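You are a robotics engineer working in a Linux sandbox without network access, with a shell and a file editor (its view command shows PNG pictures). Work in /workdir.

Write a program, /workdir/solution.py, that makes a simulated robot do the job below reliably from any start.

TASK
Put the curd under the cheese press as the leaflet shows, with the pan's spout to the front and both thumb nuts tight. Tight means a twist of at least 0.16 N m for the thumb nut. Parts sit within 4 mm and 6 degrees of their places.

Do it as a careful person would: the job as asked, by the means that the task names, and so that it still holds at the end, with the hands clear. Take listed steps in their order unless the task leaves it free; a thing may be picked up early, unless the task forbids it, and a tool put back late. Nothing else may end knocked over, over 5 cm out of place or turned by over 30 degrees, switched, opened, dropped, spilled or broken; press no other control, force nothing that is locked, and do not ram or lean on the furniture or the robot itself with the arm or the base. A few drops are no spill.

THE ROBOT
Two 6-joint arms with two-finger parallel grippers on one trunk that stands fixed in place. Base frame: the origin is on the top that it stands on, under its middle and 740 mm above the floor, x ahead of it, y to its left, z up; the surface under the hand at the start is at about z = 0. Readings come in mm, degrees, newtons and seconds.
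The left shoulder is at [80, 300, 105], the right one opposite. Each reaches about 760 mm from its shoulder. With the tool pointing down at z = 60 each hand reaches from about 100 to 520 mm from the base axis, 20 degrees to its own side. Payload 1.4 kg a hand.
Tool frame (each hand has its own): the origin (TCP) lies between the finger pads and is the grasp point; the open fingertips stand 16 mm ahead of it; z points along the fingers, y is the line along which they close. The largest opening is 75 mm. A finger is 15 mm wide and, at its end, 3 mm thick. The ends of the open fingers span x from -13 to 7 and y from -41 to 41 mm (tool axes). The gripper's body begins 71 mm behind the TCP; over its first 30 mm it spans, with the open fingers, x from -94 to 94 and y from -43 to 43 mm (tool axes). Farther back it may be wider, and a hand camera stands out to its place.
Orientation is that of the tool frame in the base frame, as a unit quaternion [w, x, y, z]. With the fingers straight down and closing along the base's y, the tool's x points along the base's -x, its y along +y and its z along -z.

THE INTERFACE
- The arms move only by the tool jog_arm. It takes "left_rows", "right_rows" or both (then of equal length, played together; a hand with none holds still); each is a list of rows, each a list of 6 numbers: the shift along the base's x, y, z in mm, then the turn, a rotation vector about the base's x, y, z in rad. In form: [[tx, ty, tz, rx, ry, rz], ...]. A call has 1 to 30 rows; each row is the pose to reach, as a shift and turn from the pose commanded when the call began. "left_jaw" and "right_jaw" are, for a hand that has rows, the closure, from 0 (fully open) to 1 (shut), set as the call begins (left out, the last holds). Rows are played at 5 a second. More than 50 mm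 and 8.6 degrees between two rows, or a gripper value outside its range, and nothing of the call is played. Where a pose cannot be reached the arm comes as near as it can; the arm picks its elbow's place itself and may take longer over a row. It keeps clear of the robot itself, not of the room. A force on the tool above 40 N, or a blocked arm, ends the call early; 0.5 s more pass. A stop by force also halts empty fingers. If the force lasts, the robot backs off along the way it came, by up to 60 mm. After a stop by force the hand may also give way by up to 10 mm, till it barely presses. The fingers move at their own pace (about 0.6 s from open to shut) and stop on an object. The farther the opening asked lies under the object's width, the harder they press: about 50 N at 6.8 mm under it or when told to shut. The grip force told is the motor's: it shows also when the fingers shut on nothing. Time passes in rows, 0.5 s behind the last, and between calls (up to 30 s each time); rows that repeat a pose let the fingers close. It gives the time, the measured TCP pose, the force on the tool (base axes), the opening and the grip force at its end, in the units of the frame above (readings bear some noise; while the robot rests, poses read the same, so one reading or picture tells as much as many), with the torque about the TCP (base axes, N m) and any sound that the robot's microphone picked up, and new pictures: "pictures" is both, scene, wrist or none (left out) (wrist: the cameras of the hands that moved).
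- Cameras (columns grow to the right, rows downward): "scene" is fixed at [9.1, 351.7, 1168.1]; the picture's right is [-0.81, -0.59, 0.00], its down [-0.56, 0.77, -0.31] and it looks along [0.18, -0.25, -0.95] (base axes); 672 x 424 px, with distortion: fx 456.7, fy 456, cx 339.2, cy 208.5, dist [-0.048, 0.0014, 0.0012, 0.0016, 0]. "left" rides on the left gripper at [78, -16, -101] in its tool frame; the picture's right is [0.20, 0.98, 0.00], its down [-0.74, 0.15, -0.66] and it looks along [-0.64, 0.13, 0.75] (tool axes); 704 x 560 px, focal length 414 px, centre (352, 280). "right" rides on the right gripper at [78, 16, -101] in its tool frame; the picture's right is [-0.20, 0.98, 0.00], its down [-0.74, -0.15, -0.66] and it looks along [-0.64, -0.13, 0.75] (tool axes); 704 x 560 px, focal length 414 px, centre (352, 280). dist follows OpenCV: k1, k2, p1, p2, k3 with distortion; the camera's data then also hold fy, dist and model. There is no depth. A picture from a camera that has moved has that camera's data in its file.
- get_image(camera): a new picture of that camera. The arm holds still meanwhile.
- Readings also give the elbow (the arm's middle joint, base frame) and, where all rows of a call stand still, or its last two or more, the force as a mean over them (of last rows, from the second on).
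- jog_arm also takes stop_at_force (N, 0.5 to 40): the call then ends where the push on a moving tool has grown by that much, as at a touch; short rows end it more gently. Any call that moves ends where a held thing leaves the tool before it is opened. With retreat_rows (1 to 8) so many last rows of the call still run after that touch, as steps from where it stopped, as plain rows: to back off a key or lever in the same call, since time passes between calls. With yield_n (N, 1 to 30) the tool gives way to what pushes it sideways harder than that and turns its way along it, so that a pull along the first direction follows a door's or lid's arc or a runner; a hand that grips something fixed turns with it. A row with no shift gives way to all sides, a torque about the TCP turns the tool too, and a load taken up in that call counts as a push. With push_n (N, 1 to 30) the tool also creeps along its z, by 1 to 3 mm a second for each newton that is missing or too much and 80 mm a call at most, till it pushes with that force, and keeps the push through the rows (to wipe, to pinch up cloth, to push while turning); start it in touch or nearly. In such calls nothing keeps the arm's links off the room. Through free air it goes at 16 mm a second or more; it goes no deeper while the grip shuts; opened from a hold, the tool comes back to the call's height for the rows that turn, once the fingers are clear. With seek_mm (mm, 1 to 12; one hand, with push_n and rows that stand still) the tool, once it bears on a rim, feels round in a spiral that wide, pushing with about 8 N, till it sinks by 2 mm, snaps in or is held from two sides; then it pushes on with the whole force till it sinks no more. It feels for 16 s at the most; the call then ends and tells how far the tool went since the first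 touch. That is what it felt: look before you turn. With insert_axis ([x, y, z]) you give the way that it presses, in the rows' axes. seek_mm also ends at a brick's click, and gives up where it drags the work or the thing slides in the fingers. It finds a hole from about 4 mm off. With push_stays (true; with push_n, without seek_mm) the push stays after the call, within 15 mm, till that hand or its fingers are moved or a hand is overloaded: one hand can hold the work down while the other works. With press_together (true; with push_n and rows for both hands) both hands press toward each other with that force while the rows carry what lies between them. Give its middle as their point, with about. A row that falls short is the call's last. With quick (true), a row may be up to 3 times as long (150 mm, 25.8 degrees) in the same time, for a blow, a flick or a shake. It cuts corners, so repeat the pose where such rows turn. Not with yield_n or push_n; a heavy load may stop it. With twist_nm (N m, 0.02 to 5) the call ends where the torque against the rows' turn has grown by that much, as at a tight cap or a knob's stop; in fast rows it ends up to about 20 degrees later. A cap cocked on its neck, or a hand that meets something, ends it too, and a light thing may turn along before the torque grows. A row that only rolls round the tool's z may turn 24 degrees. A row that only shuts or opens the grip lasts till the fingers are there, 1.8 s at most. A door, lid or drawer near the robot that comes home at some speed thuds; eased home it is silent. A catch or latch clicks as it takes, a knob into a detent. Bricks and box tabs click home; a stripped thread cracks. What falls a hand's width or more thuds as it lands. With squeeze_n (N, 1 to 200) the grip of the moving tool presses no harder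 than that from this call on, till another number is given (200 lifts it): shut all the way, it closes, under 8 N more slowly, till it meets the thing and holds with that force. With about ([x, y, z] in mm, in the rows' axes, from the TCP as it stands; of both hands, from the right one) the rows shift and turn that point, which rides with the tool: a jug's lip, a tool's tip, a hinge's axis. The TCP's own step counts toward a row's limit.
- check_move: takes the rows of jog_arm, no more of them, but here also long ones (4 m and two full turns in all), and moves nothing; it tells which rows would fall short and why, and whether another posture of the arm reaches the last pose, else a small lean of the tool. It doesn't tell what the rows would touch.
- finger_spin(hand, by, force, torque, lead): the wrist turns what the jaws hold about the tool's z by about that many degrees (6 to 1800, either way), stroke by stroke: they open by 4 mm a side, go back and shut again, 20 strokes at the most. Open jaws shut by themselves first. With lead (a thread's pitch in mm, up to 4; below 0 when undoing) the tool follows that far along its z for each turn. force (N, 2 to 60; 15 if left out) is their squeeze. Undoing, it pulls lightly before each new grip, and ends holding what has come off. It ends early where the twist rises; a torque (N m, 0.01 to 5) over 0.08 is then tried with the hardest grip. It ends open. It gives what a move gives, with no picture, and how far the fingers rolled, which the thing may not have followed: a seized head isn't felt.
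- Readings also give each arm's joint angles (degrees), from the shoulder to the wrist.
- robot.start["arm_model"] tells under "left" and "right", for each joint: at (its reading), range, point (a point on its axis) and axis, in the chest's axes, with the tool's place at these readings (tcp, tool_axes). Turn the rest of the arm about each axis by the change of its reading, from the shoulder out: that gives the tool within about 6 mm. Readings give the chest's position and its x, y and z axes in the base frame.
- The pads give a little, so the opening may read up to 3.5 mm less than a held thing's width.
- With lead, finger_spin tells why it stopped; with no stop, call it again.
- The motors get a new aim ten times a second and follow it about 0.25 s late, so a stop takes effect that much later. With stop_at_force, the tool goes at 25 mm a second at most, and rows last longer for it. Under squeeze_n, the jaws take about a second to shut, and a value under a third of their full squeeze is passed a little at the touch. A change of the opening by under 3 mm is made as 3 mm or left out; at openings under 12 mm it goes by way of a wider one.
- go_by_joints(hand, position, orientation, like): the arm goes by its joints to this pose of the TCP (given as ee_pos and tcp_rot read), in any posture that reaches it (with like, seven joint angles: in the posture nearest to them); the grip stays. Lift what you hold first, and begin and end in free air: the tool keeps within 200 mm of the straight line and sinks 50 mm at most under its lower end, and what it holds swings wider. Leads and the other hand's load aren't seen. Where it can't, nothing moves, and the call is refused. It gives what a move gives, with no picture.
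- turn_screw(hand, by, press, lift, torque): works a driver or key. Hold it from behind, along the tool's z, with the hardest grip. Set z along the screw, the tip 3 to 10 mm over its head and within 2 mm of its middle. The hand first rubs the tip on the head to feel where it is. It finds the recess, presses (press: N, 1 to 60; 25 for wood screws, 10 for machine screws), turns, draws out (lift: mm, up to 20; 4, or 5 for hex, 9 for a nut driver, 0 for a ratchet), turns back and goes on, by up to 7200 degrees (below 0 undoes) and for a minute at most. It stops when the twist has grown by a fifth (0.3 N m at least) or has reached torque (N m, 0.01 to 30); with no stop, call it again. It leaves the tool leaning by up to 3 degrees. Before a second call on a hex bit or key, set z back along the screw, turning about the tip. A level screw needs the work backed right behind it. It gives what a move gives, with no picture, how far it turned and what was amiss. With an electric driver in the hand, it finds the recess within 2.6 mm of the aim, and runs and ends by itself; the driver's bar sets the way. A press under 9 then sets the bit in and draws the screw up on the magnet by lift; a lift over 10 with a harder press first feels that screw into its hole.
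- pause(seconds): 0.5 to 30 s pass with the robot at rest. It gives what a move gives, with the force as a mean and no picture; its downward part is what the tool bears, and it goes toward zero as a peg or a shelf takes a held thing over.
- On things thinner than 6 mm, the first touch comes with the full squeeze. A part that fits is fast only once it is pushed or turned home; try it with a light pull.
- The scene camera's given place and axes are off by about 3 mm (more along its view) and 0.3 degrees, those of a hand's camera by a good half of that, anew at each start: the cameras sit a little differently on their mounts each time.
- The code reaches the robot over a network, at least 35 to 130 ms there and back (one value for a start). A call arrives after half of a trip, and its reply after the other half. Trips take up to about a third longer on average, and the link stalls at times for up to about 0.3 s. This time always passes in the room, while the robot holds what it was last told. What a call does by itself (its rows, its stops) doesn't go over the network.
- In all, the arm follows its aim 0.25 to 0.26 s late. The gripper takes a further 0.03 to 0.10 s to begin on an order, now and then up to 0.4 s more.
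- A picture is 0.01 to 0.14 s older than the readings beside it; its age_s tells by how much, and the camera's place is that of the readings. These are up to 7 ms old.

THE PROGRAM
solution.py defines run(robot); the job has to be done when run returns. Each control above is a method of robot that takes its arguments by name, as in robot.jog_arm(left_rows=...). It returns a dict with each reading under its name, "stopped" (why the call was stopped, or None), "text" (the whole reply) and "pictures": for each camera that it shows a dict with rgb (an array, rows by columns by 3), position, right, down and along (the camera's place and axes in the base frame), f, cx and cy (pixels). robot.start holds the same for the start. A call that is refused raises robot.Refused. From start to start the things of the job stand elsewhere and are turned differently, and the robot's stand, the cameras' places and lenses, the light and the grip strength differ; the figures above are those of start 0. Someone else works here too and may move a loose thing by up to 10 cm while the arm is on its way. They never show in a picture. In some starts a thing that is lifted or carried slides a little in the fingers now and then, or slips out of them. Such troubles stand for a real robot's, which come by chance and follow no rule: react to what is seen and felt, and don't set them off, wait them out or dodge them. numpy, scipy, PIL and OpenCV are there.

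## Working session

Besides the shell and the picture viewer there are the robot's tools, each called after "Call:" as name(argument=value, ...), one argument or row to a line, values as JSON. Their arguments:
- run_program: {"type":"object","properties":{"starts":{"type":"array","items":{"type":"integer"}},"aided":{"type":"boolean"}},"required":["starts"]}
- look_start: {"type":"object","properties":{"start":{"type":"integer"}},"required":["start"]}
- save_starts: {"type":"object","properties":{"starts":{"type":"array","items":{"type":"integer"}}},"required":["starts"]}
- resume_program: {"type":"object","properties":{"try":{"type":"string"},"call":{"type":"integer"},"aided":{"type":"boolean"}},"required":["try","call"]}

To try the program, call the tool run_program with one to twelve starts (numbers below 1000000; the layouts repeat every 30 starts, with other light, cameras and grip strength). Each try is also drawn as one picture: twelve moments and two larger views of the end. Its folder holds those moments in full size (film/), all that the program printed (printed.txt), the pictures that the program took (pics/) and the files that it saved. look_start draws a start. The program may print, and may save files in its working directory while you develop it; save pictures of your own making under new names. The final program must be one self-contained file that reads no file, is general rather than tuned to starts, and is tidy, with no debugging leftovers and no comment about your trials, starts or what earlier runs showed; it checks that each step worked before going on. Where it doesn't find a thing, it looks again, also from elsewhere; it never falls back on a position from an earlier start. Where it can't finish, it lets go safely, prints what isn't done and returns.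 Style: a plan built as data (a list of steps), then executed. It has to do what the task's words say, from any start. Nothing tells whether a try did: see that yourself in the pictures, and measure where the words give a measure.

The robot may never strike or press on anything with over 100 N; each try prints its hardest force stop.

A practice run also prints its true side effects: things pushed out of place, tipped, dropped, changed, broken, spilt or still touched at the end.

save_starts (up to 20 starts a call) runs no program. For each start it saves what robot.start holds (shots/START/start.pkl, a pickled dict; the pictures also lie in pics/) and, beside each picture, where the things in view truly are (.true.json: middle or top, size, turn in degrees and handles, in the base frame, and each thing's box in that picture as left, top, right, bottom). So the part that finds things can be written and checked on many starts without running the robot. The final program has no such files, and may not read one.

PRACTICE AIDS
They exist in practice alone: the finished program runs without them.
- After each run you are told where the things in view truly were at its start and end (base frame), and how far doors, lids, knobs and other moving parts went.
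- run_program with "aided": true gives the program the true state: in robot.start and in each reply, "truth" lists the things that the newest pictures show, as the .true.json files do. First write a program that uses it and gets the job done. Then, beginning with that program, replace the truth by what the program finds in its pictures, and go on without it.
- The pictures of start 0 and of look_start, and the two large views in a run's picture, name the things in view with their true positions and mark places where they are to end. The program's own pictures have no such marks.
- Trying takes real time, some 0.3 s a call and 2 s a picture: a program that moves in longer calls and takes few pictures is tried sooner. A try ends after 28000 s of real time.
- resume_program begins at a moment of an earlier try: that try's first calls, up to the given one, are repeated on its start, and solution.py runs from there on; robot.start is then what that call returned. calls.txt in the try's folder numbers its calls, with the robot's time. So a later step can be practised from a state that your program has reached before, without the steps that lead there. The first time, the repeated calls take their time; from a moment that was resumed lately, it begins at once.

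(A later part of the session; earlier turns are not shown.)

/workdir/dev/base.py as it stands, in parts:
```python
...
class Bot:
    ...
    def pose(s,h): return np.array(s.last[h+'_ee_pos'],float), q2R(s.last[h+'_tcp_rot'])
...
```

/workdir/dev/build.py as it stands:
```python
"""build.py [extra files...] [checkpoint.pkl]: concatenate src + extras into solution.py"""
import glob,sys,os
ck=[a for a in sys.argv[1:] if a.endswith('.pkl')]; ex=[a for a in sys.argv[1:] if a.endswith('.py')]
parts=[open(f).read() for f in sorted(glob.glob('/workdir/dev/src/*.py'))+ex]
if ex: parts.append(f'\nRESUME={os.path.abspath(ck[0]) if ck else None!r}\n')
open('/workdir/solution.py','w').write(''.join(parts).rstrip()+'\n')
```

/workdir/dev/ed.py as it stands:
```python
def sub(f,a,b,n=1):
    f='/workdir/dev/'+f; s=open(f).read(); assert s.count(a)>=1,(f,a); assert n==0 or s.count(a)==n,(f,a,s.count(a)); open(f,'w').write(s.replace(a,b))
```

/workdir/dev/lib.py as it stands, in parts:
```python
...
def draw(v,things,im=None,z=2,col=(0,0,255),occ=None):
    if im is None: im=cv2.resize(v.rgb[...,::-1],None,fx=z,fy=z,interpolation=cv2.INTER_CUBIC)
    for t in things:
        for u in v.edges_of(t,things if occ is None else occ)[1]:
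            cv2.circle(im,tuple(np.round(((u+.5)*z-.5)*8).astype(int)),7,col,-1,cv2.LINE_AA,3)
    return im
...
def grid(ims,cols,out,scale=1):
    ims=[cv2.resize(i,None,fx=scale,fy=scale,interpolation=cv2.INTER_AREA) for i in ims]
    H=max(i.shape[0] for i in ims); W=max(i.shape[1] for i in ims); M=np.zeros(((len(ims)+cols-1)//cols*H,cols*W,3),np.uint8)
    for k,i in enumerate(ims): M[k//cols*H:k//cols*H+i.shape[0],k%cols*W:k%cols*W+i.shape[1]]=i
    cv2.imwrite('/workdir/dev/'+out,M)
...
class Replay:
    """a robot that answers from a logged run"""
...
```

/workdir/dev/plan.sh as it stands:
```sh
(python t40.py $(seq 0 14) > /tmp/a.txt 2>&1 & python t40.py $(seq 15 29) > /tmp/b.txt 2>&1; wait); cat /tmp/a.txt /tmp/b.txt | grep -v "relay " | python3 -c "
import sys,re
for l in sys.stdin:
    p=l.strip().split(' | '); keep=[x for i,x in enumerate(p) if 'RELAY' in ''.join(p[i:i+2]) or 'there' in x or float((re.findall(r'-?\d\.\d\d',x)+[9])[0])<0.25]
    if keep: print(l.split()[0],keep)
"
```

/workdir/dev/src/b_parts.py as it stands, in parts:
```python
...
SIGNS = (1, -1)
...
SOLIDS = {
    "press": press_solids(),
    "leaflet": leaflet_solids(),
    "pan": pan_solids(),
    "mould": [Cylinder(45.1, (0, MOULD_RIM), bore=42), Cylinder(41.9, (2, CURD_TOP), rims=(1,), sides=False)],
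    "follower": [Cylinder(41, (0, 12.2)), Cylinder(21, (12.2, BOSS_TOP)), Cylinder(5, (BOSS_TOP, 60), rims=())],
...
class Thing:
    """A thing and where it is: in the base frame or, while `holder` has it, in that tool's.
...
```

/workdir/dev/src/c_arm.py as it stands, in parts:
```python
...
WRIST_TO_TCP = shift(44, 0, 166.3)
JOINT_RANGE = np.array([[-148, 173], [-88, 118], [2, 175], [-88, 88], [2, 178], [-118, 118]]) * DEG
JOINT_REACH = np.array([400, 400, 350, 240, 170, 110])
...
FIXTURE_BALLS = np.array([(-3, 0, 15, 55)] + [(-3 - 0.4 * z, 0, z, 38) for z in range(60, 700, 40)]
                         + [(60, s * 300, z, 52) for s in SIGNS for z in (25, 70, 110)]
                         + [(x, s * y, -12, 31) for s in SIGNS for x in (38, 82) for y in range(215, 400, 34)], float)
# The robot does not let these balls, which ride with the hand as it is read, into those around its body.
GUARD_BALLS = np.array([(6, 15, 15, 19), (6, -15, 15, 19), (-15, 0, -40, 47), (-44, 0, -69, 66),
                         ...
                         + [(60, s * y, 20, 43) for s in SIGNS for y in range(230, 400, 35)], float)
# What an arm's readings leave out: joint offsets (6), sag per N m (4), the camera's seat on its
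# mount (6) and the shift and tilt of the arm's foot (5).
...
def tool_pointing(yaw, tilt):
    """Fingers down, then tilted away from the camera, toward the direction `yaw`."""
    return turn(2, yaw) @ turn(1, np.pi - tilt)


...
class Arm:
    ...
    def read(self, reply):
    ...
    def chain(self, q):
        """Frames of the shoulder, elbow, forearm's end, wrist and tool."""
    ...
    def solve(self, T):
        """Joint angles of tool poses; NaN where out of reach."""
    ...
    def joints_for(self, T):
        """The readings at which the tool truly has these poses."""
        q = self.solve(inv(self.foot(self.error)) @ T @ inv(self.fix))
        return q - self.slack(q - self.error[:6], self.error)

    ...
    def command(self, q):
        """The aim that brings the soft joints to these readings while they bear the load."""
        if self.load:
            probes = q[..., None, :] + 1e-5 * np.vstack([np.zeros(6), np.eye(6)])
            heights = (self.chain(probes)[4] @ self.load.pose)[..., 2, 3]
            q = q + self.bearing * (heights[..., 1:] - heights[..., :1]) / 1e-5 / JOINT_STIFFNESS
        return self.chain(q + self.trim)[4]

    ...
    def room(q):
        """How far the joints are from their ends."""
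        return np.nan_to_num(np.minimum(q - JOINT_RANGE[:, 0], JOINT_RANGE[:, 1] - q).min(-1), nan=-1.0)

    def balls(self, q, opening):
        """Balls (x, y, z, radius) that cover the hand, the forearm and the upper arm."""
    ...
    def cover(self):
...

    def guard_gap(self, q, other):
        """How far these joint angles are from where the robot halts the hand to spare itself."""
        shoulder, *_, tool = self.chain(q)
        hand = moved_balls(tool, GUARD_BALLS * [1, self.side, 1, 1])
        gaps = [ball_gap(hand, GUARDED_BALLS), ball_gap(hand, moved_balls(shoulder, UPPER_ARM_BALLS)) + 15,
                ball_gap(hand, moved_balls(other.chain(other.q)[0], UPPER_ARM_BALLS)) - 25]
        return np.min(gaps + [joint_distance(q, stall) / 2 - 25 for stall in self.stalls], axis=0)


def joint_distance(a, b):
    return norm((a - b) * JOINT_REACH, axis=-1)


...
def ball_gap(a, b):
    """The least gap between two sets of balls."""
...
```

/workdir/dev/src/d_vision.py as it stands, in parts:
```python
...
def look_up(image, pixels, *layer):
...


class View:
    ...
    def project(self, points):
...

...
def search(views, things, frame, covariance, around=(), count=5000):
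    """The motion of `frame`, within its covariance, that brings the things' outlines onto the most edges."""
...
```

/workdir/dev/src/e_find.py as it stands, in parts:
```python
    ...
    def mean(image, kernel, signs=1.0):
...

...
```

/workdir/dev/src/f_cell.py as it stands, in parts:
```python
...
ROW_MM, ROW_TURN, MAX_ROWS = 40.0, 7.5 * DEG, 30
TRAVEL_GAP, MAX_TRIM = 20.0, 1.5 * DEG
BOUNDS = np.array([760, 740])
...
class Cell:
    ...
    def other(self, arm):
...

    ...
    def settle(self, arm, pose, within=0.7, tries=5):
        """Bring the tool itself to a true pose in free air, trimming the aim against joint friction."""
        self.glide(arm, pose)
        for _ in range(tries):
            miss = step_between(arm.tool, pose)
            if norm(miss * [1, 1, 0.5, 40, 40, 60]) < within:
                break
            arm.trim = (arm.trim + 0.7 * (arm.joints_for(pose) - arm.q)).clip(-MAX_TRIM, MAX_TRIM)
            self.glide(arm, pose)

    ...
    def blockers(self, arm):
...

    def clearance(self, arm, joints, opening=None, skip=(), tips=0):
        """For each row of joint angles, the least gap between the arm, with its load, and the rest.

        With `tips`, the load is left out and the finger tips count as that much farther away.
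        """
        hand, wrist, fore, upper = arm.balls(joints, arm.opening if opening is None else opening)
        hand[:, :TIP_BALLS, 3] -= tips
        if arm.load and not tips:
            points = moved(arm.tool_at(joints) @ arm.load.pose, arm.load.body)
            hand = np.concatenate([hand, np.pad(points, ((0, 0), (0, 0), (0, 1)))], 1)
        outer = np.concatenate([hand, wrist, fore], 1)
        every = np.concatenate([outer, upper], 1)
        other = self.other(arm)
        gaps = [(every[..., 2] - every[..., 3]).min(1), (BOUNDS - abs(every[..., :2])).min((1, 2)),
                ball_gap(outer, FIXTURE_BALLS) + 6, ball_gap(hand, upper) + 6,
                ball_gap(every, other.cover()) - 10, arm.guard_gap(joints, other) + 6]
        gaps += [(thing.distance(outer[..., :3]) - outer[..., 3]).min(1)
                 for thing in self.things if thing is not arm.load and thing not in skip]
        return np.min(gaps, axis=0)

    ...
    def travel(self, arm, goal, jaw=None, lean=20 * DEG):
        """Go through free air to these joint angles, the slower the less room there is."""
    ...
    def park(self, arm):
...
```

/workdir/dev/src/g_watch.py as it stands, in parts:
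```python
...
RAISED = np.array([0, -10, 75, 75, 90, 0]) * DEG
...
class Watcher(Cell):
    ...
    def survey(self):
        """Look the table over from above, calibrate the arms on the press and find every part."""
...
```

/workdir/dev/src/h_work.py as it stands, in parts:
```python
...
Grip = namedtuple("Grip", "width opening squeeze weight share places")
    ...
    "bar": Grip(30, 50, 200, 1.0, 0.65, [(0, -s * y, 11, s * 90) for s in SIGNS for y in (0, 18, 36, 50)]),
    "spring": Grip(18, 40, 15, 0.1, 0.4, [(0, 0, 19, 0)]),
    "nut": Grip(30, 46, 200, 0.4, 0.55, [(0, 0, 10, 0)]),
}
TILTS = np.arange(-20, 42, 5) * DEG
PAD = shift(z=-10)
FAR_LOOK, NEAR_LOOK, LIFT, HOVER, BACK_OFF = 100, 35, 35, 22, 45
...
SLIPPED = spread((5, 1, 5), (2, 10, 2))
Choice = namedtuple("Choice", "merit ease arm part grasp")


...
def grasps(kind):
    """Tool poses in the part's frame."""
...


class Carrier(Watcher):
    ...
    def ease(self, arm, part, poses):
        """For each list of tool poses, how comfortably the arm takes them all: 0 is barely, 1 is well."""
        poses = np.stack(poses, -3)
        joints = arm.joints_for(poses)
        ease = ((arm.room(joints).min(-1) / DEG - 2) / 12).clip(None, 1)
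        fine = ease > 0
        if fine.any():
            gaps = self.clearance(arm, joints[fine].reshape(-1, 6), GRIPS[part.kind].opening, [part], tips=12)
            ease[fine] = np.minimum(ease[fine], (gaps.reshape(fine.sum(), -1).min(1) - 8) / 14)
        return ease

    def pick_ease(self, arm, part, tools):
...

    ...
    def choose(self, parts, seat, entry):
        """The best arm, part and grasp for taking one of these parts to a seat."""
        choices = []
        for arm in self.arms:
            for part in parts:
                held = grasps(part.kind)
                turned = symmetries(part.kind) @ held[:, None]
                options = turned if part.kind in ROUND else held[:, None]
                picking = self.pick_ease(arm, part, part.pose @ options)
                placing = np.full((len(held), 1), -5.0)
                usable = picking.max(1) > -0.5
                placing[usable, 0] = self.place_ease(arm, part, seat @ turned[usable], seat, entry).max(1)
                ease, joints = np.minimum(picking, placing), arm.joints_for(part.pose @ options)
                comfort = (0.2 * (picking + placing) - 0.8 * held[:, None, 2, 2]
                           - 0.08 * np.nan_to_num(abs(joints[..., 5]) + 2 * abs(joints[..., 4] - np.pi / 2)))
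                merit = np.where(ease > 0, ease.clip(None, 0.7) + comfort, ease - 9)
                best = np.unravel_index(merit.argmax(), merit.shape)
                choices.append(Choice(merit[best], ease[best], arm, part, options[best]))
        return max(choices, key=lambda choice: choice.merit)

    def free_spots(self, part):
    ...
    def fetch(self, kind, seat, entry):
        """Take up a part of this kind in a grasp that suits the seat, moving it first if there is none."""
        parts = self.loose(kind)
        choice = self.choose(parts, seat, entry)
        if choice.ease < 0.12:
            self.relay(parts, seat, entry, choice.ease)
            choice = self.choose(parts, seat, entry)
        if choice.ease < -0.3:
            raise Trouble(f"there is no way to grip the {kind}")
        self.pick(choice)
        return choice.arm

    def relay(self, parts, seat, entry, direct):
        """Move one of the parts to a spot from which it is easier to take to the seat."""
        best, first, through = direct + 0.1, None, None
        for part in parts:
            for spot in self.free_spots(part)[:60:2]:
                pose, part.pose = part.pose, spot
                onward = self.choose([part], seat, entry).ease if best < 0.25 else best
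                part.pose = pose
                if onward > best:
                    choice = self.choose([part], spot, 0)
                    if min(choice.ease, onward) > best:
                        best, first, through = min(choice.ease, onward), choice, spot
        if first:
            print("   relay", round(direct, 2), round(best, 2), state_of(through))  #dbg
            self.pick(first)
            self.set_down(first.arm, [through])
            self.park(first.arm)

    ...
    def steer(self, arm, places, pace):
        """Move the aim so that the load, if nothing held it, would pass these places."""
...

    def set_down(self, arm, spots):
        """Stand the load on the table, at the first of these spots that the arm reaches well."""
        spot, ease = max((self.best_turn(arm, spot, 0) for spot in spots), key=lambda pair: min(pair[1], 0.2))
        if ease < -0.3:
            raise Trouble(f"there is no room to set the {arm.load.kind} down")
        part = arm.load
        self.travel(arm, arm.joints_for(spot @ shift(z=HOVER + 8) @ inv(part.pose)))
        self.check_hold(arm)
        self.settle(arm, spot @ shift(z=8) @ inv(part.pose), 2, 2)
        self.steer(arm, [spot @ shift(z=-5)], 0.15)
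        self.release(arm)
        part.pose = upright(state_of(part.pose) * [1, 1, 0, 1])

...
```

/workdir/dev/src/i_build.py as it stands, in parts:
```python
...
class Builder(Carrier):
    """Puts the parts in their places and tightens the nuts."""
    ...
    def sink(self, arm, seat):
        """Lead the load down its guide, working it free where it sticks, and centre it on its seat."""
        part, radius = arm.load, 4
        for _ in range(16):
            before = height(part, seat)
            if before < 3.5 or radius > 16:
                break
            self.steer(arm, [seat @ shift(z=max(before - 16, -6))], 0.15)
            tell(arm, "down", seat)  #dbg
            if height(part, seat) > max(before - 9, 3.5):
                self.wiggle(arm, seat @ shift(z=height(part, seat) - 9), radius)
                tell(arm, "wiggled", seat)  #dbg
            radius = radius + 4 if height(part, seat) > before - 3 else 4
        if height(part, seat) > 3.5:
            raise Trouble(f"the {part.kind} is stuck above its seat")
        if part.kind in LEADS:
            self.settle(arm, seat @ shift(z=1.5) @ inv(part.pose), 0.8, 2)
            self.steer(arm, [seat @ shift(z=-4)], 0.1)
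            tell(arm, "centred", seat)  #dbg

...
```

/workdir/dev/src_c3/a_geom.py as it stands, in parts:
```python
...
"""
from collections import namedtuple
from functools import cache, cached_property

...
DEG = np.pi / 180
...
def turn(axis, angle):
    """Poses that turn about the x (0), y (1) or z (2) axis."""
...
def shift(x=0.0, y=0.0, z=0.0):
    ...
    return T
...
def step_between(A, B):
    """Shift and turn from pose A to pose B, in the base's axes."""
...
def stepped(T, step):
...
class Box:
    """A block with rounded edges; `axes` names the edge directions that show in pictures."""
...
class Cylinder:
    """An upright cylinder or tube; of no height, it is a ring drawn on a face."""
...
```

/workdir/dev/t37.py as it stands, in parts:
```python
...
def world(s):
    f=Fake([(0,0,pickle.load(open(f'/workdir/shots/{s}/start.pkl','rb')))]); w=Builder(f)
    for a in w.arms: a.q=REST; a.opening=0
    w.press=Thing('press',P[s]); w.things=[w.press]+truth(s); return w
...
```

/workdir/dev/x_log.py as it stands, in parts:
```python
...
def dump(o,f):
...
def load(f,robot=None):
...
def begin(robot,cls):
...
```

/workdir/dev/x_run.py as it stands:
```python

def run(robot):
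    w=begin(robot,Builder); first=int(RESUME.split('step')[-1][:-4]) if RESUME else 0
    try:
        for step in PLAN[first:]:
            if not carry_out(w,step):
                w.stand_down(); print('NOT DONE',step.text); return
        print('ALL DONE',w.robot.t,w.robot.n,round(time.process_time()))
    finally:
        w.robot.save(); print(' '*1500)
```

```bash
cd /workdir/dev; ls ../runs/027_start36 | grep aligned | tail -7 | tr '\n' ' '; cat > t52.py <<'E'
from lib import *
w=load(sorted(glob.glob('/workdir/runs/027_start36/ck03[6-9]*aligned*'))[0]); n=w.calls
L,R=w.arms; print(L.q/DEG,R.q/DEG,R.trim/DEG,R.error[:6]/DEG, ball_gap(L.cover(),R.cover()))
print('aim',R.solve(R.aim)/DEG)
for i,(a,b) in enumerate(zip(L.balls(L.q,0),[0]*4)): print([ball_gap(a,b).round() for b in R.balls(R.q,30)])
log=pickle.load(open('/workdir/runs/027_start36/log.pkl','rb'))
for nme,k,o in log[n-12:n+9]:
    if nme=='jog_arm': print(list(k)[0],np.array(list(v for a,v in k.items() if 'rows' in a)[0][-1]),o['right_ee_pos'],o['right_joint angles'],o['right_ft_force'])
E
python t52.py
```

```text
ck0293_aligned.pkl ck0333_aligned.pkl ck0381_aligned.pkl ck0395_aligned.pkl ck0415_aligned.pkl ck0441_aligned.pkl ck0515_aligned.pkl [  0.63  -5.18 110.94  62.73  31.88  16.66] [ 47.79  29.44  44.47  86.12  55.08 -50.81] [ 0.98 -0.72  1.5  -1.5   0.89  0.85] [-0.05  0.6   0.2  -1.18 -1.23 -5.68] 60.94138032301893
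aim [ 48.76  28.8   47.03  82.88  55.8  -50.  ]
[np.float64(61.0), np.float64(166.0), np.float64(258.0), np.float64(342.0)]
[np.float64(141.0), np.float64(180.0), np.float64(282.0), np.float64(440.0)]
[np.float64(159.0), np.float64(200.0), np.float64(285.0), np.float64(424.0)]
[np.float64(248.0), np.float64(328.0), np.float64(354.0), np.float64(428.0)]
right_rows [  4.37  -4.38 -11.66  -0.    -0.     0.9 ] [298.7, 52.7, 240.5] [46.5, 30.4, 0.0, 41.6, 88.2, 54.2, -51.9] [-0.7, 0.5, 0.2]
right_rows [ 0.01  0.14 -3.93  0.   -0.   -0.  ] [299.0, 52.0, 234.0] [46.5, 29.8, 0.0, 44.3, 86.8, 54.1, -51.9] [1.5, 2.3, 0.6]
right_rows [-2.75  3.1  -1.13  0.   -0.01  0.  ] [297.3, 55.0, 232.1] [46.9, 29.0, 0.0, 46.1, 85.0, 54.4, -51.4] [0.7, -0.1, -0.5]
right_rows [-2.    0.43  1.93  0.   -0.    0.  ] [295.6, 55.9, 232.2] [47.2, 29.0, 0.0, 46.1, 85.0, 54.3, -51.1] [0.2, 0.3, -0.9]
right_rows [-0.57  0.05  0.73  0.   -0.    0.  ] [295.0, 55.9, 234.4] [47.2, 28.7, 0.0, 46.1, 84.9, 54.3, -51.0] [1.4, -0.4, -0.9]
right_rows [-1.76  0.94  1.07 -0.01  0.    0.  ] [292.3, 57.3, 240.0] [47.7, 29.5, 0.0, 43.4, 86.7, 54.6, -50.9] [-2.5, -1.8, -3.1]
right_rows [ 0.67 -0.12 -1.19 -0.   -0.   -0.  ] [292.8, 57.3, 238.7] [47.9, 29.4, 0.0, 43.8, 86.3, 55.0, -50.9] [0.1, 0.4, -0.7]
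right_rows [ 0.47  0.04 -1.18 -0.    0.   -0.  ] [292.8, 57.1, 235.9] [47.8, 29.4, 0.0, 44.3, 86.2, 55.1, -50.7] [0.9, 0.4, 0.4]
right_rows [ 0.4   0.11 -0.84 -0.    0.    0.  ] [292.9, 56.9, 234.9] [47.8, 29.4, 0.0, 44.5, 86.0, 55.1, -50.7] [-0.4, 0.1, -0.9]
right_rows [ 0.35  0.16 -5.58 -0.   -0.    0.  ] [293.5, 58.2, 226.3] [47.8, 28.8, 0.0, 47.7, 83.9, 55.1, -50.7] [0.4, 0.8, -0.3]
right_rows [ 0.58 -0.09 -0.4   0.   -0.    0.  ] [293.8, 58.3, 226.6] [47.8, 28.8, 0.0, 47.5, 83.9, 55.1, -50.7] [0.2, -0.2, 0.0]
right_rows [ 0.33 -0.21  0.38  0.   -0.    0.  ] [293.8, 58.3, 226.7] [47.8, 28.8, 0.0, 47.5, 83.9, 55.1, -50.7] [0.5, -0.3, -0.3]
right_rows [ 0.36 -0.17  0.17  0.   -0.    0.  ] [294.7, 58.4, 231.0] [47.8, 29.0, 0.0, 46.2, 84.6, 55.2, -51.1] [-0.7, -0.4, -1.2]
right_rows [-0.37 -0.37  1.52  0.   -0.   -0.  ] [294.2, 58.0, 231.2] [47.8, 29.0, 0.0, 46.2, 84.8, 55.2, -51.1] [-0.1, 0.0, -2.2]
right_rows [-0.12 -0.2   0.57  0.    0.   -0.  ] [293.8, 57.4, 232.3] [47.8, 29.0, 0.0, 45.8, 85.1, 55.2, -51.1] [-0.6, -0.2, -0.9]
right_rows [ -0.1    0.24 -11.02   0.    -0.    -0.  ] [293.9, 57.9, 220.8] [47.8, 26.9, 0.0, 52.2, 80.7, 55.2, -51.1] [0.9, 0.2, 0.5]
right_rows [ 0.  0.  0.  0.  0. -0.] [295.1, 57.6, 220.7] [47.7, 26.7, 0.0, 52.6, 80.2, 55.3, -51.0] [0.0, 0.8, 0.0]
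```

```bash
cd /workdir/dev; python3 - <<'E'
from ed import sub
sub('src/c_arm.py','[2, 175]','[20, 175]')
sub('src/c_arm.py','return self.chain(q + self.trim)[4]','return stepped(self.chain(q)[4], self.trim)')
sub('src/f_cell.py','TRAVEL_GAP, MAX_TRIM = 20.0, 1.5 * DEG','TRAVEL_GAP, MAX_TRIM = 20.0, np.repeat([12, 2 * DEG], 3)')
sub('src/f_cell.py','(arm.trim + 0.7 * (arm.joints_for(pose) - arm.q))','(arm.trim + 0.7 * miss)')
sub('src/h_work.py','fine = ease > 0\n','fine = ease > -0.4\n')
sub('src/i_build.py','''            self.settle(arm, seat @ shift(z=1.5) @ inv(part.pose), 0.8, 2)
            self.steer(arm, [seat @ shift(z=-4)], 0.1)
''','''            off = (inv(seat) @ part.world)[:2, 3]
            self.steer(arm, [seat @ shift(*(-3 * off).clip(-6, 6), -3), seat @ shift(z=-4)], 0.1)
''')
E
bash plan.sh
cat > t53.py <<'E'
from t37 import *
for s,p in ((8,(66,-172)),(13,(95,-411)),(10,(142,-241)),(1,(144,-239))):
    w=world(s); part=min(w.things,key=lambda t:norm(t.pose[:2,3]-p)); w.things=[w.press,part]
    opts=turn(2,np.arange(72)*5*DEG)@grasps('spring')[:,None]
    for arm in w.arms:
        T=part.pose@opts; e=w.pick_ease(arm,part,T); k=np.unravel_index(e.argmax(),e.shape)
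        print(s,arm.hand,e.max(1))
        for P in (T[k],T[k]@shift(z=-35),T[k]@shift(z=-100),shift(z=35)@T[k]):
            q=arm.joints_for(P)[None]; hand,wrist,fore,upper=arm.balls(q,40); outer=np.concatenate([hand,wrist,fore],1)
            if e.max()>-1.5: print('   ',(q/DEG).round(),ball_gap(outer,FIXTURE_BALLS),ball_gap(hand,upper),arm.guard_gap(q,w.other(arm)))
E
python t53.py
```

```text
1 ['spr r  0.21  5', 'RELAY']
4 ['bar l  0.17 25']
5 ['bar l  0.66  0', 'RELAY']
6 ['bar r  0.46 35', 'RELAY', 'nut l  0.32  0', 'RELAY']
8 ['there is no way to grip the spring']
10 ['bar r  0.20 35', 'spr r  0.17  5', 'RELAY']
11 ['11 pan l  0.22 -10', 'nut l  0.47  5', 'RELAY']
12 ['spr r  0.47 10', 'RELAY']
13 ['there is no way to grip the spring']
8 left [-0.47 -0.41 -0.49 -0.43 -0.72 -2.63 -0.44 -0.44 -0.66 -0.4  -0.46 -0.4  -0.41]
    [[ 81.  43.  66.  65.  54. -82.]] [1.4] [222.85] [-20.81]
    [[ 79.  43.  60.  73.  54. -85.]] [28.2] [216.13] [0.68]
    [[ 74.  46.  42.  91.  54. -91.]] [75.72] [201.73] [32.12]
    [[ 81.  43.  59.  72.  54. -82.]] [31.21] [217.34] [-5.87]
8 right [-0.4  -0.42 -0.4  -0.68 -0.52 -0.48 -0.46 -0.46 -0.43 -0.4  -0.43 -0.59 -1.03]
    [[139. -43. 158.  65. 110. -86.]] [-9.12] [3.56] [-32.26]
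    [[147. -43. 151.  75. 109. -77.]] [-9.61] [-8.2] [-28.86]
    [[160. -40. 136.  91. 108. -63.]] [3.88] [6.34] [-4.09]
    [[139. -45. 151.  74. 110. -86.]] [-8.8] [-7.42] [-25.8]
13 left [-4.94 -4.94 -4.94 -4.94 -4.94 -4.94 -4.94 -4.94 -4.94 -4.94 -4.94 -4.94 -4.94]
13 right [-0.44 -0.41 -0.44 -0.41 -0.4  -0.4  -0.4  -0.44 -0.41 -0.42 -0.47 -0.94 -1.39]
    [[-85. -38. 151.  69.  96. 110.]] [-1.97] [4.7] [-19.77]
    [[-83. -39. 143.  77.  96. 112.]] [4.04] [4.98] [-8.24]
    [[-80. -36. 127.  91.  95. 115.]] [34.21] [34.64] [28.23]
    [[-85. -39. 143.  77.  96. 110.]] [4.26] [4.39] [-8.96]
10 left [-0.41 -0.72 -1.92 -4.94 -4.94 -4.94 -4.94 -4.94 -4.94 -2.46 -2.39 -1.83 -1.28]
    [[  91.   50.   58.   60.  106. -121.]] [-6.03] [233.26] [-33.1]
    [[  92.   48.   54.   66.  107. -120.]] [-4.35] [227.74] [-24.88]
    [[  94.   47.   42.   80.  107. -117.]] [13.95] [215.9] [-25.08]
    [[  90.   50.   51.   67.  106. -121.]] [-4.45] [227.75] [-29.43]
10 right [-0.1  -0.03  0.02  0.04  0.11  0.17  0.09 -0.37 -0.44 -0.4  -0.96 -1.3  -2.13]
    [[ 28. -33. 149.  60.  92.  28.]] [6.74] [13.89] [10.82]
    [[ 28. -35. 142.  69.  92.  28.]] [13.92] [13.7] [9.41]
    [[ 29. -35. 127.  84.  92.  29.]] [22.56] [22.12] [11.98]
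    [[ 27. -35. 142.  69.  92.  27.]] [16.79] [16.45] [11.99]
1 left [-0.43 -0.49 -1.68 -4.94 -4.94 -4.94 -4.94 -4.94 -4.94 -2.26 -2.19 -1.62 -1.08]
    [[  90.   50.   59.   59.  106. -121.]] [-4.96] [233.33] [-32.]
    [[  92.   47.   56.   65.  107. -120.]] [-1.56] [227.85] [-22.75]
    [[  94.   46.   44.   79.  107. -118.]] [16.64] [216.22] [-23.02]
    [[  90.   49.   52.   67.  106. -121.]] [-1.8] [227.91] [-27.13]
1 right [-0.08 -0.02  0.06  0.14  0.18  0.21  0.19 -0.18 -0.43 -0.41 -0.55 -1.21 -2.  ]
    [[ 28. -33. 149.  59.  92.  28.]] [8.31] [16.35] [12.25]
    [[ 28. -35. 142.  69.  92.  28.]] [16.47] [16.13] [12.2]
    [[ 29. -35. 127.  84.  92.  29.]] [25.26] [24.73] [14.73]
    [[ 28. -34. 141.  68.  92.  28.]] [19.33] [18.81] [14.77]
```

```bash
cd /workdir/dev; cat > x_exp.py <<'E'

def run(robot):
    w=begin(robot,Builder); r=w.robot
    for a in w.arms: w.travel(a,RAISED,jaw=0)
    for a in w.arms: w.park(a)
    L,R=w.arms; out=[]; t0=time.time()
    for name,p,a in ((13,(95,-411),R),(8,(66,-172),R),(8,(66,-172),L)):
        w.park(w.other(a)); w.travel(a,np.array([0 if name==13 else 40,-15,85,80,90,0])*DEG,jaw=28)
        C=[]
        for yaw in range(0,360,15):
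          for tilt in range(-30,61,10):
            for lean in (-20,0,20):
                T=shift(*p,22)@tool_pointing(yaw*DEG,tilt*DEG)@turn(0,lean*DEG)@PAD
                poses=np.array([T@shift(z=z) for z in np.arange(-60,16,5)]); q=a.solve(poses)
                if a.room(q[:13]).min()>0: C.append((-a.guard_gap(q[:13],w.other(a)).min(),yaw,tilt,lean,q,poses))
        C.sort(key=lambda c:c[0]); print(name,a.hand,len(C))
        for g,yaw,tilt,lean,q,poses in C[:220]:
            way=a.chain(np.linspace(a.q,q[0],10)[1:-1])[4]
            o=r.check_move(**{a.hand+'_rows':step_between(a.aim,np.vstack([way,poses])).round(5).tolist()})
            out.append((name,a.hand,-g,yaw,tilt,lean,q,o['text']))
    pickle.dump(out,open('probe2.pkl','wb')); print(len(out),time.time()-t0)
E
python build.py x_log.py x_exp.py
```

```text
(no output)
```

Call:
run_program(
  starts=[43],
)

```text
start 43: the program ran to its end; ended at 64 s after 668 calls; force stops 0; side effects: none; picture: runs/031_start43/film.png
truly, at the start (base frame, mm): whey pan middle [261.0, 150.0, 10.0], turned -88.0 degrees; wooden follower middle [347.0, -489.0, 32.0], turned -12.0 degrees; cross bar middle [417.0, 237.0, 10.0], turned 114.0 degrees; coil spring middle [119.0, -49.0, 15.0], turned -13.0 degrees; coil spring middle [95.0, -411.0, 15.0], turned 137.0 degrees; thumb nut middle [226.0, 305.0, 7.0], turned -13.0 degrees; thumb nut middle [297.0, 316.0, 7.0], turned 119.0 degrees; leaflet middle [607.0, -117.0, 133.0], turned -88.0 degrees
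truly, at the end (base frame, mm): whey pan middle [261.0, 150.0, 10.0], turned -88.0 degrees; curd mould middle [269.0, -352.0, 41.0], turned -27.0 degrees; wooden follower middle [347.0, -489.0, 32.0], turned -12.0 degrees; cross bar middle [417.0, 237.0, 10.0], turned 114.0 degrees; coil spring middle [119.0, -49.0, 15.0], turned -13.0 degrees; coil spring middle [95.0, -411.0, 15.0], turned 137.0 degrees; thumb nut middle [226.0, 305.0, 7.0], turned -13.0 degrees; thumb nut middle [297.0, 316.0, 7.0], turned 119.0 degrees; leaflet middle [607.0, -117.0, 133.0], turned -88.0 degrees
13 right 329
8 right 360
8 left 238
660 123.44434380531311
```

```bash
cd /workdir/dev; cat > t54.py <<'E'
from lib import *
import re
D=pickle.load(open(sorted(glob.glob('/workdir/runs/*/probe2.pkl'))[-1],'rb'))
for key in ((13,'right'),(8,'right'),(8,'left')):
    R=[]
    for name,h,g,yaw,tilt,lean,q,t in D:
        if (name,h)!=key: continue
        rows=[int(x) for x in re.findall(r'\d+',t.split('(')[0])]; rows=[r for r in rows if r>8]
        depth=(min(rows)-10)*5-60 if rows else 15
        R.append((depth,round(g),yaw,tilt,lean,*(q[12]/DEG).round()))
    R=np.array(sorted(R,reverse=True)); print(key,(R[:,0]>=0).sum(),len(R)); print(R[R[:,4]==0][:9].astype(int)); print(R[R[:,4]!=0][:4].astype(int))
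E
python t54.py
```

```text
(13, 'right') 37 220
[[ 15 -15 315 -30   0 -58  10 129  70  97 -11]
 [ 15 -16 300 -30   0 -66  12 128  71  93  -5]
 [ 15 -19 330 -30   0 -50   8 132  69 100 -18]
 [ 15 -20 285 -30   0 -74  12 127  71  89   1]
 [ 15 -22 345 -20   0 -46  -6 139  64 100 -29]
 [ 15 -22 345 -30   0 -42   5 135  67 103 -24]
 [ 15 -23 270 -30   0 -82  11 128  70  86   7]
 [ 10 -20 285 -20   0 -74   1 133  66  90   1]
 [  5 -23 270 -20   0 -81   1 133  66  87   9]]
[[ 15 -13 315   0 -20 -83 -10 139  64  74 -39]
 [ 15 -13 315 -10 -20 -78  -2 134  67  79 -33]
 [ 15 -14 315 -20 -20 -75   7 130  70  82 -28]
 [ 15 -14 300 -30  20 -51  13 129  70 106   8]]
(8, 'right') 40 220
[[ 15 -11  90 -20   0  89   4 130  66  91  -1]
 [ 15 -11  90 -30   0  89  14 125  71  91  -1]
 [ 15 -11  75 -10   0  83  -8 136  61  89   8]
 [ 15 -11  75 -20   0  82   3 130  66  88   6]
 [ 15 -12  75 -30   0  81  14 125  71  87   5]
 [ 15 -14  60   0   0  80 -20 142  58  90  20]
 [ 15 -15  60 -10   0  77  -9 137  61  87  17]
 [ 15 -15  60 -20   0  75   2 132  66  85  14]
 [ 15 -16  60 -30   0  74  13 126  70  83  12]]
[[ 15  -9  90 -20 -20  74   8 129  68  76 -16]
 [ 15 -10  75   0  20 102 -10 138  61 108  29]
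 [ 15 -11  90 -30 -20  75  17 124  73  78 -13]
 [ 15 -11  75  10  20 107 -20 144  59 112  34]]
(8, 'left') 31 220
[[ 10  -4 255  50   0  85  18 118  -5  75 -13]
 [ 10  -5 255  60   0  83  17 129 -24  71 -11]
 [  5  -2 255  40   0  86  22 106  13  78 -15]
 [  5  -8 240  50   0  81  21 113   3  61 -27]
 [  5  -9 240  60   0  79  20 123 -15  55 -24]
 [  0  -2 270  30   0  89  28  93  28  90  -1]
 [  0  -2 255  30   0  87  29  92  30  81 -15]
 [  0  -6 240  40   0  84  25 101  19  68 -30]
 [  0 -11 225  50   0  78  26 103  17  50 -44]]
[[ 15  -6 270  60  20  79  20 127 -24  61  -6]
 [ 10  -2 270  40  20  81  25 104  14  64  -8]
 [ 10  -4 270  50  20  80  21 116  -4  62  -7]
 [ 10  -4 240  50 -20  90  17 124 -13  86 -19]]
```

```bash
cd /workdir/dev; cat > t55.py <<'E'
from lib import *
b=Builder(Replay('027_start38')); V=[]
look=b.look
def lk(arm=None): V.append(look(arm)); return V[-1]
b.look=lk; b.survey()
SOLIDS['base']=[Box((24,96),(-400,-200),(0,20)),Cylinder(40,(20,70),(60,-300))]
t=Thing('base',np.eye(4)); ims=[]
for v in V:
    p=v.project(np.array([[60,-200,10.],[60,-400,10]]))
    v.blockers=v.blockers[:1]*[1,1,1,0]
    if v.arm and look_up(v.free,p).any():
        c=(p[look_up(v.free,p)].mean(0)*2).astype(int); im=draw(v,[t]); x,y=np.clip(c[0]-300,0,800),np.clip(c[1]-250,0,600); ims.append(im[y:y+500,x:x+600])
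print(len(ims)); grid(ims[:6],3,'v.png',0.9)
E
python t55.py | tail -1
```

```text
4
```

View /workdir/dev/v.png

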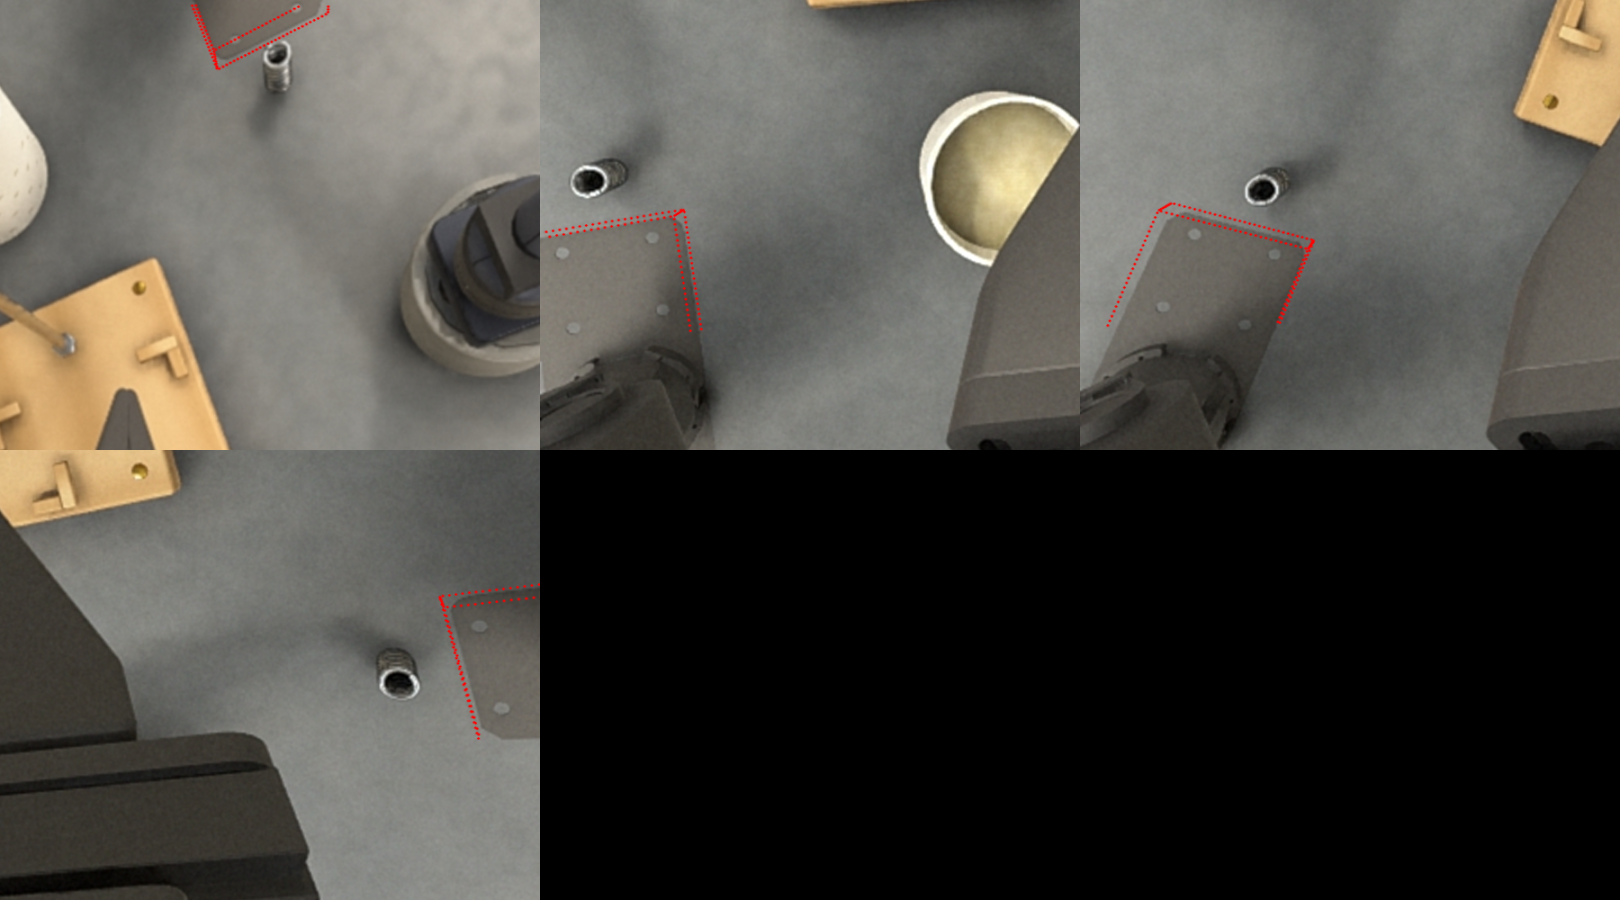

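```bash
cd /workdir/dev; python3 - <<'E'
import pickle,glob,re
D=pickle.load(open(sorted(glob.glob('/workdir/runs/*/probe2.pkl'))[-1],'rb'))
T=[d[-1] for d in D]; print(max(T,key=lambda t:len(t.split('(')[0]))); print(sum(1 for t in T if re.search(r'row [1-8]\b',t.split('(')[0])))
from ed import sub
s=open('src/c_arm.py').read()
a=s.index('# The robot does not let these balls'); b=s.index("# What an arm's readings leave out"); s=s[:a]+s[b:]
a=s.index('    def guard_gap'); b=s.index('def joint_distance'); s=s[:a].rstrip()+'\n\n\n'+s[b:]
open('src/c_arm.py','w').write(s)
sub('src/c_arm.py','''                         + [(x, s * y, -12, 31) for s in SIGNS for x in (38, 82) for y in range(215, 400, 34)], float)''',
'''                         + [(x, s * y, 6, 15) for s in SIGNS for x in (39, 60, 81) for y in range(215, 390, 21)], float)''')
sub('src/f_cell.py','''        other = self.other(arm)
        gaps = [(every[..., 2] - every[..., 3]).min(1), (BOUNDS - abs(every[..., :2])).min((1, 2)),
                ball_gap(outer, FIXTURE_BALLS) + 6, ball_gap(hand, upper) + 6,
                ball_gap(every, other.cover()) - 10, arm.guard_gap(joints, other) + 6]
''','''        gaps = [(every[..., 2] - every[..., 3]).min(1), (BOUNDS - abs(every[..., :2])).min((1, 2)),
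                ball_gap(outer, FIXTURE_BALLS), ball_gap(hand, upper) + 6, ball_gap(every, self.other(arm).cover()) - 10]
''')
sub('src/a_geom.py','from collections import namedtuple\n','import re\nfrom collections import namedtuple\n')
sub('src/h_work.py','TILTS = np.arange(-20, 42, 5) * DEG','TILTS = np.array([-30, -20, -10, 0, 10, 20, 25, 30, 35, 40]) * DEG')
sub('src/h_work.py','"spring": Grip(18, 40,','"spring": Grip(18, 34,')
sub('src/h_work.py','''                best = np.unravel_index(merit.argmax(), merit.shape)
                choices.append(Choice(merit[best], ease[best], arm, part, options[best]))
        return max(choices, key=lambda choice: choice.merit)
''','''                choices += [Choice(merit[k], ease[k], arm, part, options[k]) for k in zip(*np.nonzero(ease > LEAST_EASE))]
        choices.sort(key=lambda choice: -choice.merit)
        return next((c for c in choices if self.permitted(c.arm, c.part.pose @ c.grasp)), NO_CHOICE)

    def permitted(self, arm, tool):
        """Whether the robot, which keeps clear of its own body, lets the hand go down to a pose."""
        way = arm.joints_for(tool @ shift(z=np.linspace(-FAR_LOOK, 6, 12)))
        way = way[arm.room(way) > 0]
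        if any(joint_distance(way, stall).min() < 20 for stall in arm.stalls):
            return False
        lead_in = np.linspace(arm.q, way[0], 8)[1:-1]
        rows = step_between(arm.aim, arm.chain(np.vstack([lead_in, way]))[4])
        verdict = self.robot.check_move(**{arm.hand + "_rows": rows.round(5).tolist()})["text"]
        short = [int(row) - len(lead_in) - 1 for row in re.findall(r"\\d+", verdict.split("(")[0])]
        arm.stalls += [way[row] for row in short if row >= 0][:1]
        return max(short, default=-1) < 0
''')
sub('src/h_work.py','''Choice = namedtuple("Choice", "merit ease arm part grasp")
''','''LEAST_EASE = -0.3
Choice = namedtuple("Choice", "merit ease arm part grasp")
NO_CHOICE = Choice(-np.inf, -5.0, None, None, None)
''')
sub('src/h_work.py','fine = ease > -0.4','fine = ease > LEAST_EASE')
sub('src/h_work.py','usable = picking.max(1) > -0.5','usable = picking.max(1) > LEAST_EASE')
sub('src/h_work.py','if choice.ease < -0.3:','if choice is NO_CHOICE:')
sub('src/h_work.py','if ease < -0.3:','if ease < LEAST_EASE:')
sub('src/i_build.py','if ease < -0.3:','if ease < LEAST_EASE:')
sub('src/h_work.py','best, first, through = direct + 0.1, None, None','best, first, through = max(direct + 0.1, LEAST_EASE), None, None')
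sub('t37.py',"w=Builder(f)","f.check_move=lambda **k:{'text':'every row is in reach'}; w=Builder(f)")
E
bash plan.sh
```

```text
right hand would fall short: row 6, 7, 8, 9, 10, 11, 12, 13, 14, 15, 16, 17, 18, 19, 20, 21, 22, 23, 24 (row 6: the arm would meet the robot's body; short by 17.0 mm and 10.0 degrees; no clear posture reaches the last pose from here)
55
4 ['bar l  0.17 25']
5 ['bar l  0.66  0', 'RELAY']
6 ['bar l  0.46 -30', 'RELAY']
10 ['bar r  0.20 35', 'spr r  0.09  0', 'RELAY', 'spr r  0.23 25']
11 ['11 pan l  0.22 -10']
12 ['spr r  0.37  0', 'RELAY']
13 ['spr r  0.27  0', 'RELAY']
15 ['bar r  0.60 -10', 'RELAY']
24 ['spr r  1.00 10', 'RELAY']
29 ['bar l  0.60 -10', 'RELAY']
```

```bash
cd /workdir/dev; sed -i 's/joint_distance(way, stall).min() < 20/joint_distance(way, stall).min() < 10/' src/h_work.py; sed -i "s/' '\*1500/' '*2600/" x_run.py; python build.py x_log.py x_run.py
```

```text
(no output)
```

Call:
run_program(
  starts=[37,38,40,43,39,41],
)

```text
start 37: the program ran to its end; ended at 1331 s after 612 calls; force stops 0; side effects: none; picture: runs/032_start37/film.png
truly, at the start (base frame, mm): whey pan middle [169.0, 85.0, 10.0], turned -56.0 degrees; curd mould middle [259.0, -367.0, 41.0], turned -158.0 degrees; wooden follower middle [418.0, -331.0, 32.0], turned -17.0 degrees; cross bar middle [412.0, 181.0, 10.0], turned 106.0 degrees; coil spring middle [456.0, -413.0, 15.0], turned 167.0 degrees; coil spring middle [208.0, -451.0, 15.0], turned -178.0 degrees; thumb nut middle [162.0, 228.0, 7.0], turned 124.0 degrees; thumb nut middle [256.0, 221.0, 7.0], turned 94.0 degrees; leaflet middle [600.0, -165.0, 133.0], turned -89.0 degrees
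truly, at the end (base frame, mm): whey pan middle [281.0, -119.0, 32.0], turned -90.0 degrees; curd mould middle [293.0, -119.0, 67.0], turned -71.0 degrees; wooden follower middle [294.0, -119.0, 113.0], turned -2.0 degrees; cross bar middle [295.0, -120.0, 141.0], turned -90.0 degrees; coil spring middle [295.0, -215.0, 166.0], turned -170.0 degrees; coil spring middle [294.0, -25.0, 166.0], turned -119.0 degrees; thumb nut middle [295.0, -25.0, 189.0], turned 163.0 degrees; thumb nut middle [295.0, -215.0, 189.0], turned 103.0 degrees; leaflet middle [600.0, -165.0, 133.0], turned -89.0 degrees

start 38: the program ran to its end; ended at 1358 s after 721 calls; force stops 0; side effects: none; picture: runs/032_start38/film.png
truly, at the start (base frame, mm): whey pan middle [234.0, 299.0, 10.0], turned -112.0 degrees; curd mould middle [265.0, -201.0, 41.0], turned 62.0 degrees; wooden follower middle [429.0, -389.0, 32.0], turned -146.0 degrees; cross bar middle [446.0, 357.0, 10.0], turned 84.0 degrees; coil spring middle [66.0, -172.0, 15.0], turned -57.0 degrees; coil spring middle [319.0, -365.0, 15.0], turned 3.0 degrees; thumb nut middle [337.0, 461.0, 7.0], turned 17.0 degrees; thumb nut middle [374.0, 317.0, 7.0], turned 80.0 degrees; leaflet middle [513.0, -28.0, 133.0], turned -95.0 degrees
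truly, at the end (base frame, mm): whey pan middle [231.0, 30.0, 32.0], turned -90.0 degrees; curd mould middle [244.0, 30.0, 67.0], turned 124.0 degrees; wooden follower middle [244.0, 31.0, 113.0], turned -56.0 degrees; cross bar middle [244.0, 30.0, 141.0], turned -90.0 degrees; coil spring middle [244.0, 125.0, 166.0], turned 166.0 degrees; coil spring middle [245.0, -64.0, 166.0], turned 91.0 degrees; thumb nut middle [245.0, -65.0, 189.0], turned -26.0 degrees; thumb nut middle [245.0, 125.0, 189.0], turned 91.0 degrees; leaflet middle [513.0, -28.0, 133.0], turned -95.0 degrees

start 40: the program ran to its end; ended at 1454 s after 748 calls; force stops 0; side effects: none; picture: runs/032_start40/film.png
truly, at the start (base frame, mm): whey pan middle [164.0, 137.0, 10.0], turned -20.0 degrees; curd mould middle [399.0, -307.0, 41.0], turned -9.0 degrees; wooden follower middle [202.0, -493.0, 32.0], turned -69.0 degrees; cross bar middle [406.0, -17.0, 10.0], turned -73.0 degrees; coil spring middle [397.0, -424.0, 15.0], turned -78.0 degrees; coil spring middle [142.0, -241.0, 15.0], turned -8.0 degrees; thumb nut middle [362.0, 185.0, 7.0], turned 126.0 degrees; thumb nut middle [370.0, 247.0, 7.0], turned 115.0 degrees; leaflet middle [617.0, -126.0, 133.0], turned -92.0 degrees
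truly, at the end (base frame, mm): whey pan middle [282.0, -121.0, 32.0], turned -90.0 degrees; curd mould middle [295.0, -122.0, 67.0], turned 47.0 degrees; wooden follower middle [295.0, -121.0, 113.0], turned 21.0 degrees; cross bar middle [296.0, -121.0, 141.0], turned -90.0 degrees; coil spring middle [347.0, -228.0, 31.0], turned 44.0 degrees; coil spring middle [295.0, -216.0, 166.0], turned -99.0 degrees; thumb nut middle [362.0, 185.0, 7.0], turned 126.0 degrees; thumb nut middle [370.0, 247.0, 7.0], turned 115.0 degrees; leaflet middle [617.0, -126.0, 133.0], turned -92.0 degrees

start 43: the program ran to its end; ended at 951 s after 904 calls; force stops 0; side effects: none; picture: runs/032_start43/film.png
truly, at the start (base frame, mm): whey pan middle [261.0, 150.0, 10.0], turned -88.0 degrees; wooden follower middle [347.0, -489.0, 32.0], turned -12.0 degrees; cross bar middle [417.0, 237.0, 10.0], turned 114.0 degrees; coil spring middle [119.0, -49.0, 15.0], turned -13.0 degrees; coil spring middle [95.0, -411.0, 15.0], turned 137.0 degrees; thumb nut middle [226.0, 305.0, 7.0], turned -13.0 degrees; thumb nut middle [297.0, 316.0, 7.0], turned 119.0 degrees; leaflet middle [607.0, -117.0, 133.0], turned -88.0 degrees
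truly, at the end (base frame, mm): whey pan middle [231.0, -71.0, 32.0], turned -90.0 degrees; curd mould middle [244.0, -69.0, 67.0], turned 57.0 degrees; wooden follower middle [244.0, -70.0, 113.0], turned 34.0 degrees; cross bar middle [245.0, -71.0, 141.0], turned 90.0 degrees; coil spring middle [245.0, -166.0, 166.0], turned -31.0 degrees; coil spring middle [95.0, -411.0, 15.0], turned 137.0 degrees; thumb nut middle [226.0, 305.0, 7.0], turned -13.0 degrees; thumb nut middle [297.0, 316.0, 7.0], turned 119.0 degrees; leaflet middle [607.0, -117.0, 133.0], turned -88.0 degrees

start 39: the program ran to its end; ended at 596 s after 634 calls; force stops 0; side effects: none; picture: runs/032_start39/film.png
truly, at the start (base frame, mm): whey pan middle [229.0, 145.0, 10.0], turned 16.0 degrees; curd mould middle [324.0, -594.0, 41.0], turned -121.0 degrees; wooden follower middle [449.0, -278.0, 32.0], turned -69.0 degrees; cross bar middle [452.0, 87.0, 10.0], turned -68.0 degrees; coil spring middle [368.0, -264.0, 15.0], turned -73.0 degrees; thumb nut middle [266.0, 334.0, 7.0], turned 73.0 degrees; thumb nut middle [271.0, 267.0, 7.0], turned -80.0 degrees; leaflet middle [636.0, -108.0, 133.0], turned -88.0 degrees
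truly, at the end (base frame, mm): whey pan middle [281.0, -69.0, 32.0], turned -90.0 degrees; curd mould middle [294.0, -70.0, 67.0], turned 2.0 degrees; wooden follower middle [294.0, -70.0, 113.0], turned -40.0 degrees; cross bar middle [452.0, 87.0, 10.0], turned -68.0 degrees; coil spring middle [368.0, -264.0, 15.0], turned -73.0 degrees; coil spring middle [200.0, -360.0, 15.0], turned 173.0 degrees; thumb nut middle [266.0, 334.0, 7.0], turned 73.0 degrees; thumb nut middle [271.0, 267.0, 7.0], turned -80.0 degrees

start 41: the program ran to its end; ended at 2087 s after 903 calls; force stops 0; side effects: none; picture: runs/032_start41/film.png
truly, at the start (base frame, mm): whey pan middle [302.0, 228.0, 10.0], turned 109.0 degrees; curd mould middle [437.0, -228.0, 41.0], turned -154.0 degrees; wooden follower middle [275.0, -341.0, 32.0], turned 148.0 degrees; cross bar middle [508.0, 300.0, 10.0], turned 50.0 degrees; coil spring middle [192.0, -510.0, 15.0], turned 78.0 degrees; coil spring middle [389.0, -350.0, 15.0], turned 45.0 degrees; thumb nut middle [148.0, 226.0, 7.0], turned -7.0 degrees; thumb nut middle [302.0, 411.0, 7.0], turned 104.0 degrees; leaflet middle [640.0, -135.0, 133.0], turned -91.0 degrees
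truly, at the end (base frame, mm): whey pan middle [281.0, -20.0, 32.0], turned -90.0 degrees; curd mould middle [293.0, -20.0, 67.0], turned -79.0 degrees; wooden follower middle [294.0, -20.0, 113.0], turned -122.0 degrees; cross bar middle [295.0, -21.0, 141.0], turned -90.0 degrees; coil spring middle [295.0, 74.0, 166.0], turned -147.0 degrees; coil spring middle [295.0, -116.0, 166.0], turned 105.0 degrees; thumb nut middle [295.0, 75.0, 189.0], turned 43.0 degrees; thumb nut middle [295.0, -115.0, 189.0], turned 44.0 degrees; leaflet middle [640.0, -135.0, 133.0], turned -91.0 degrees
```

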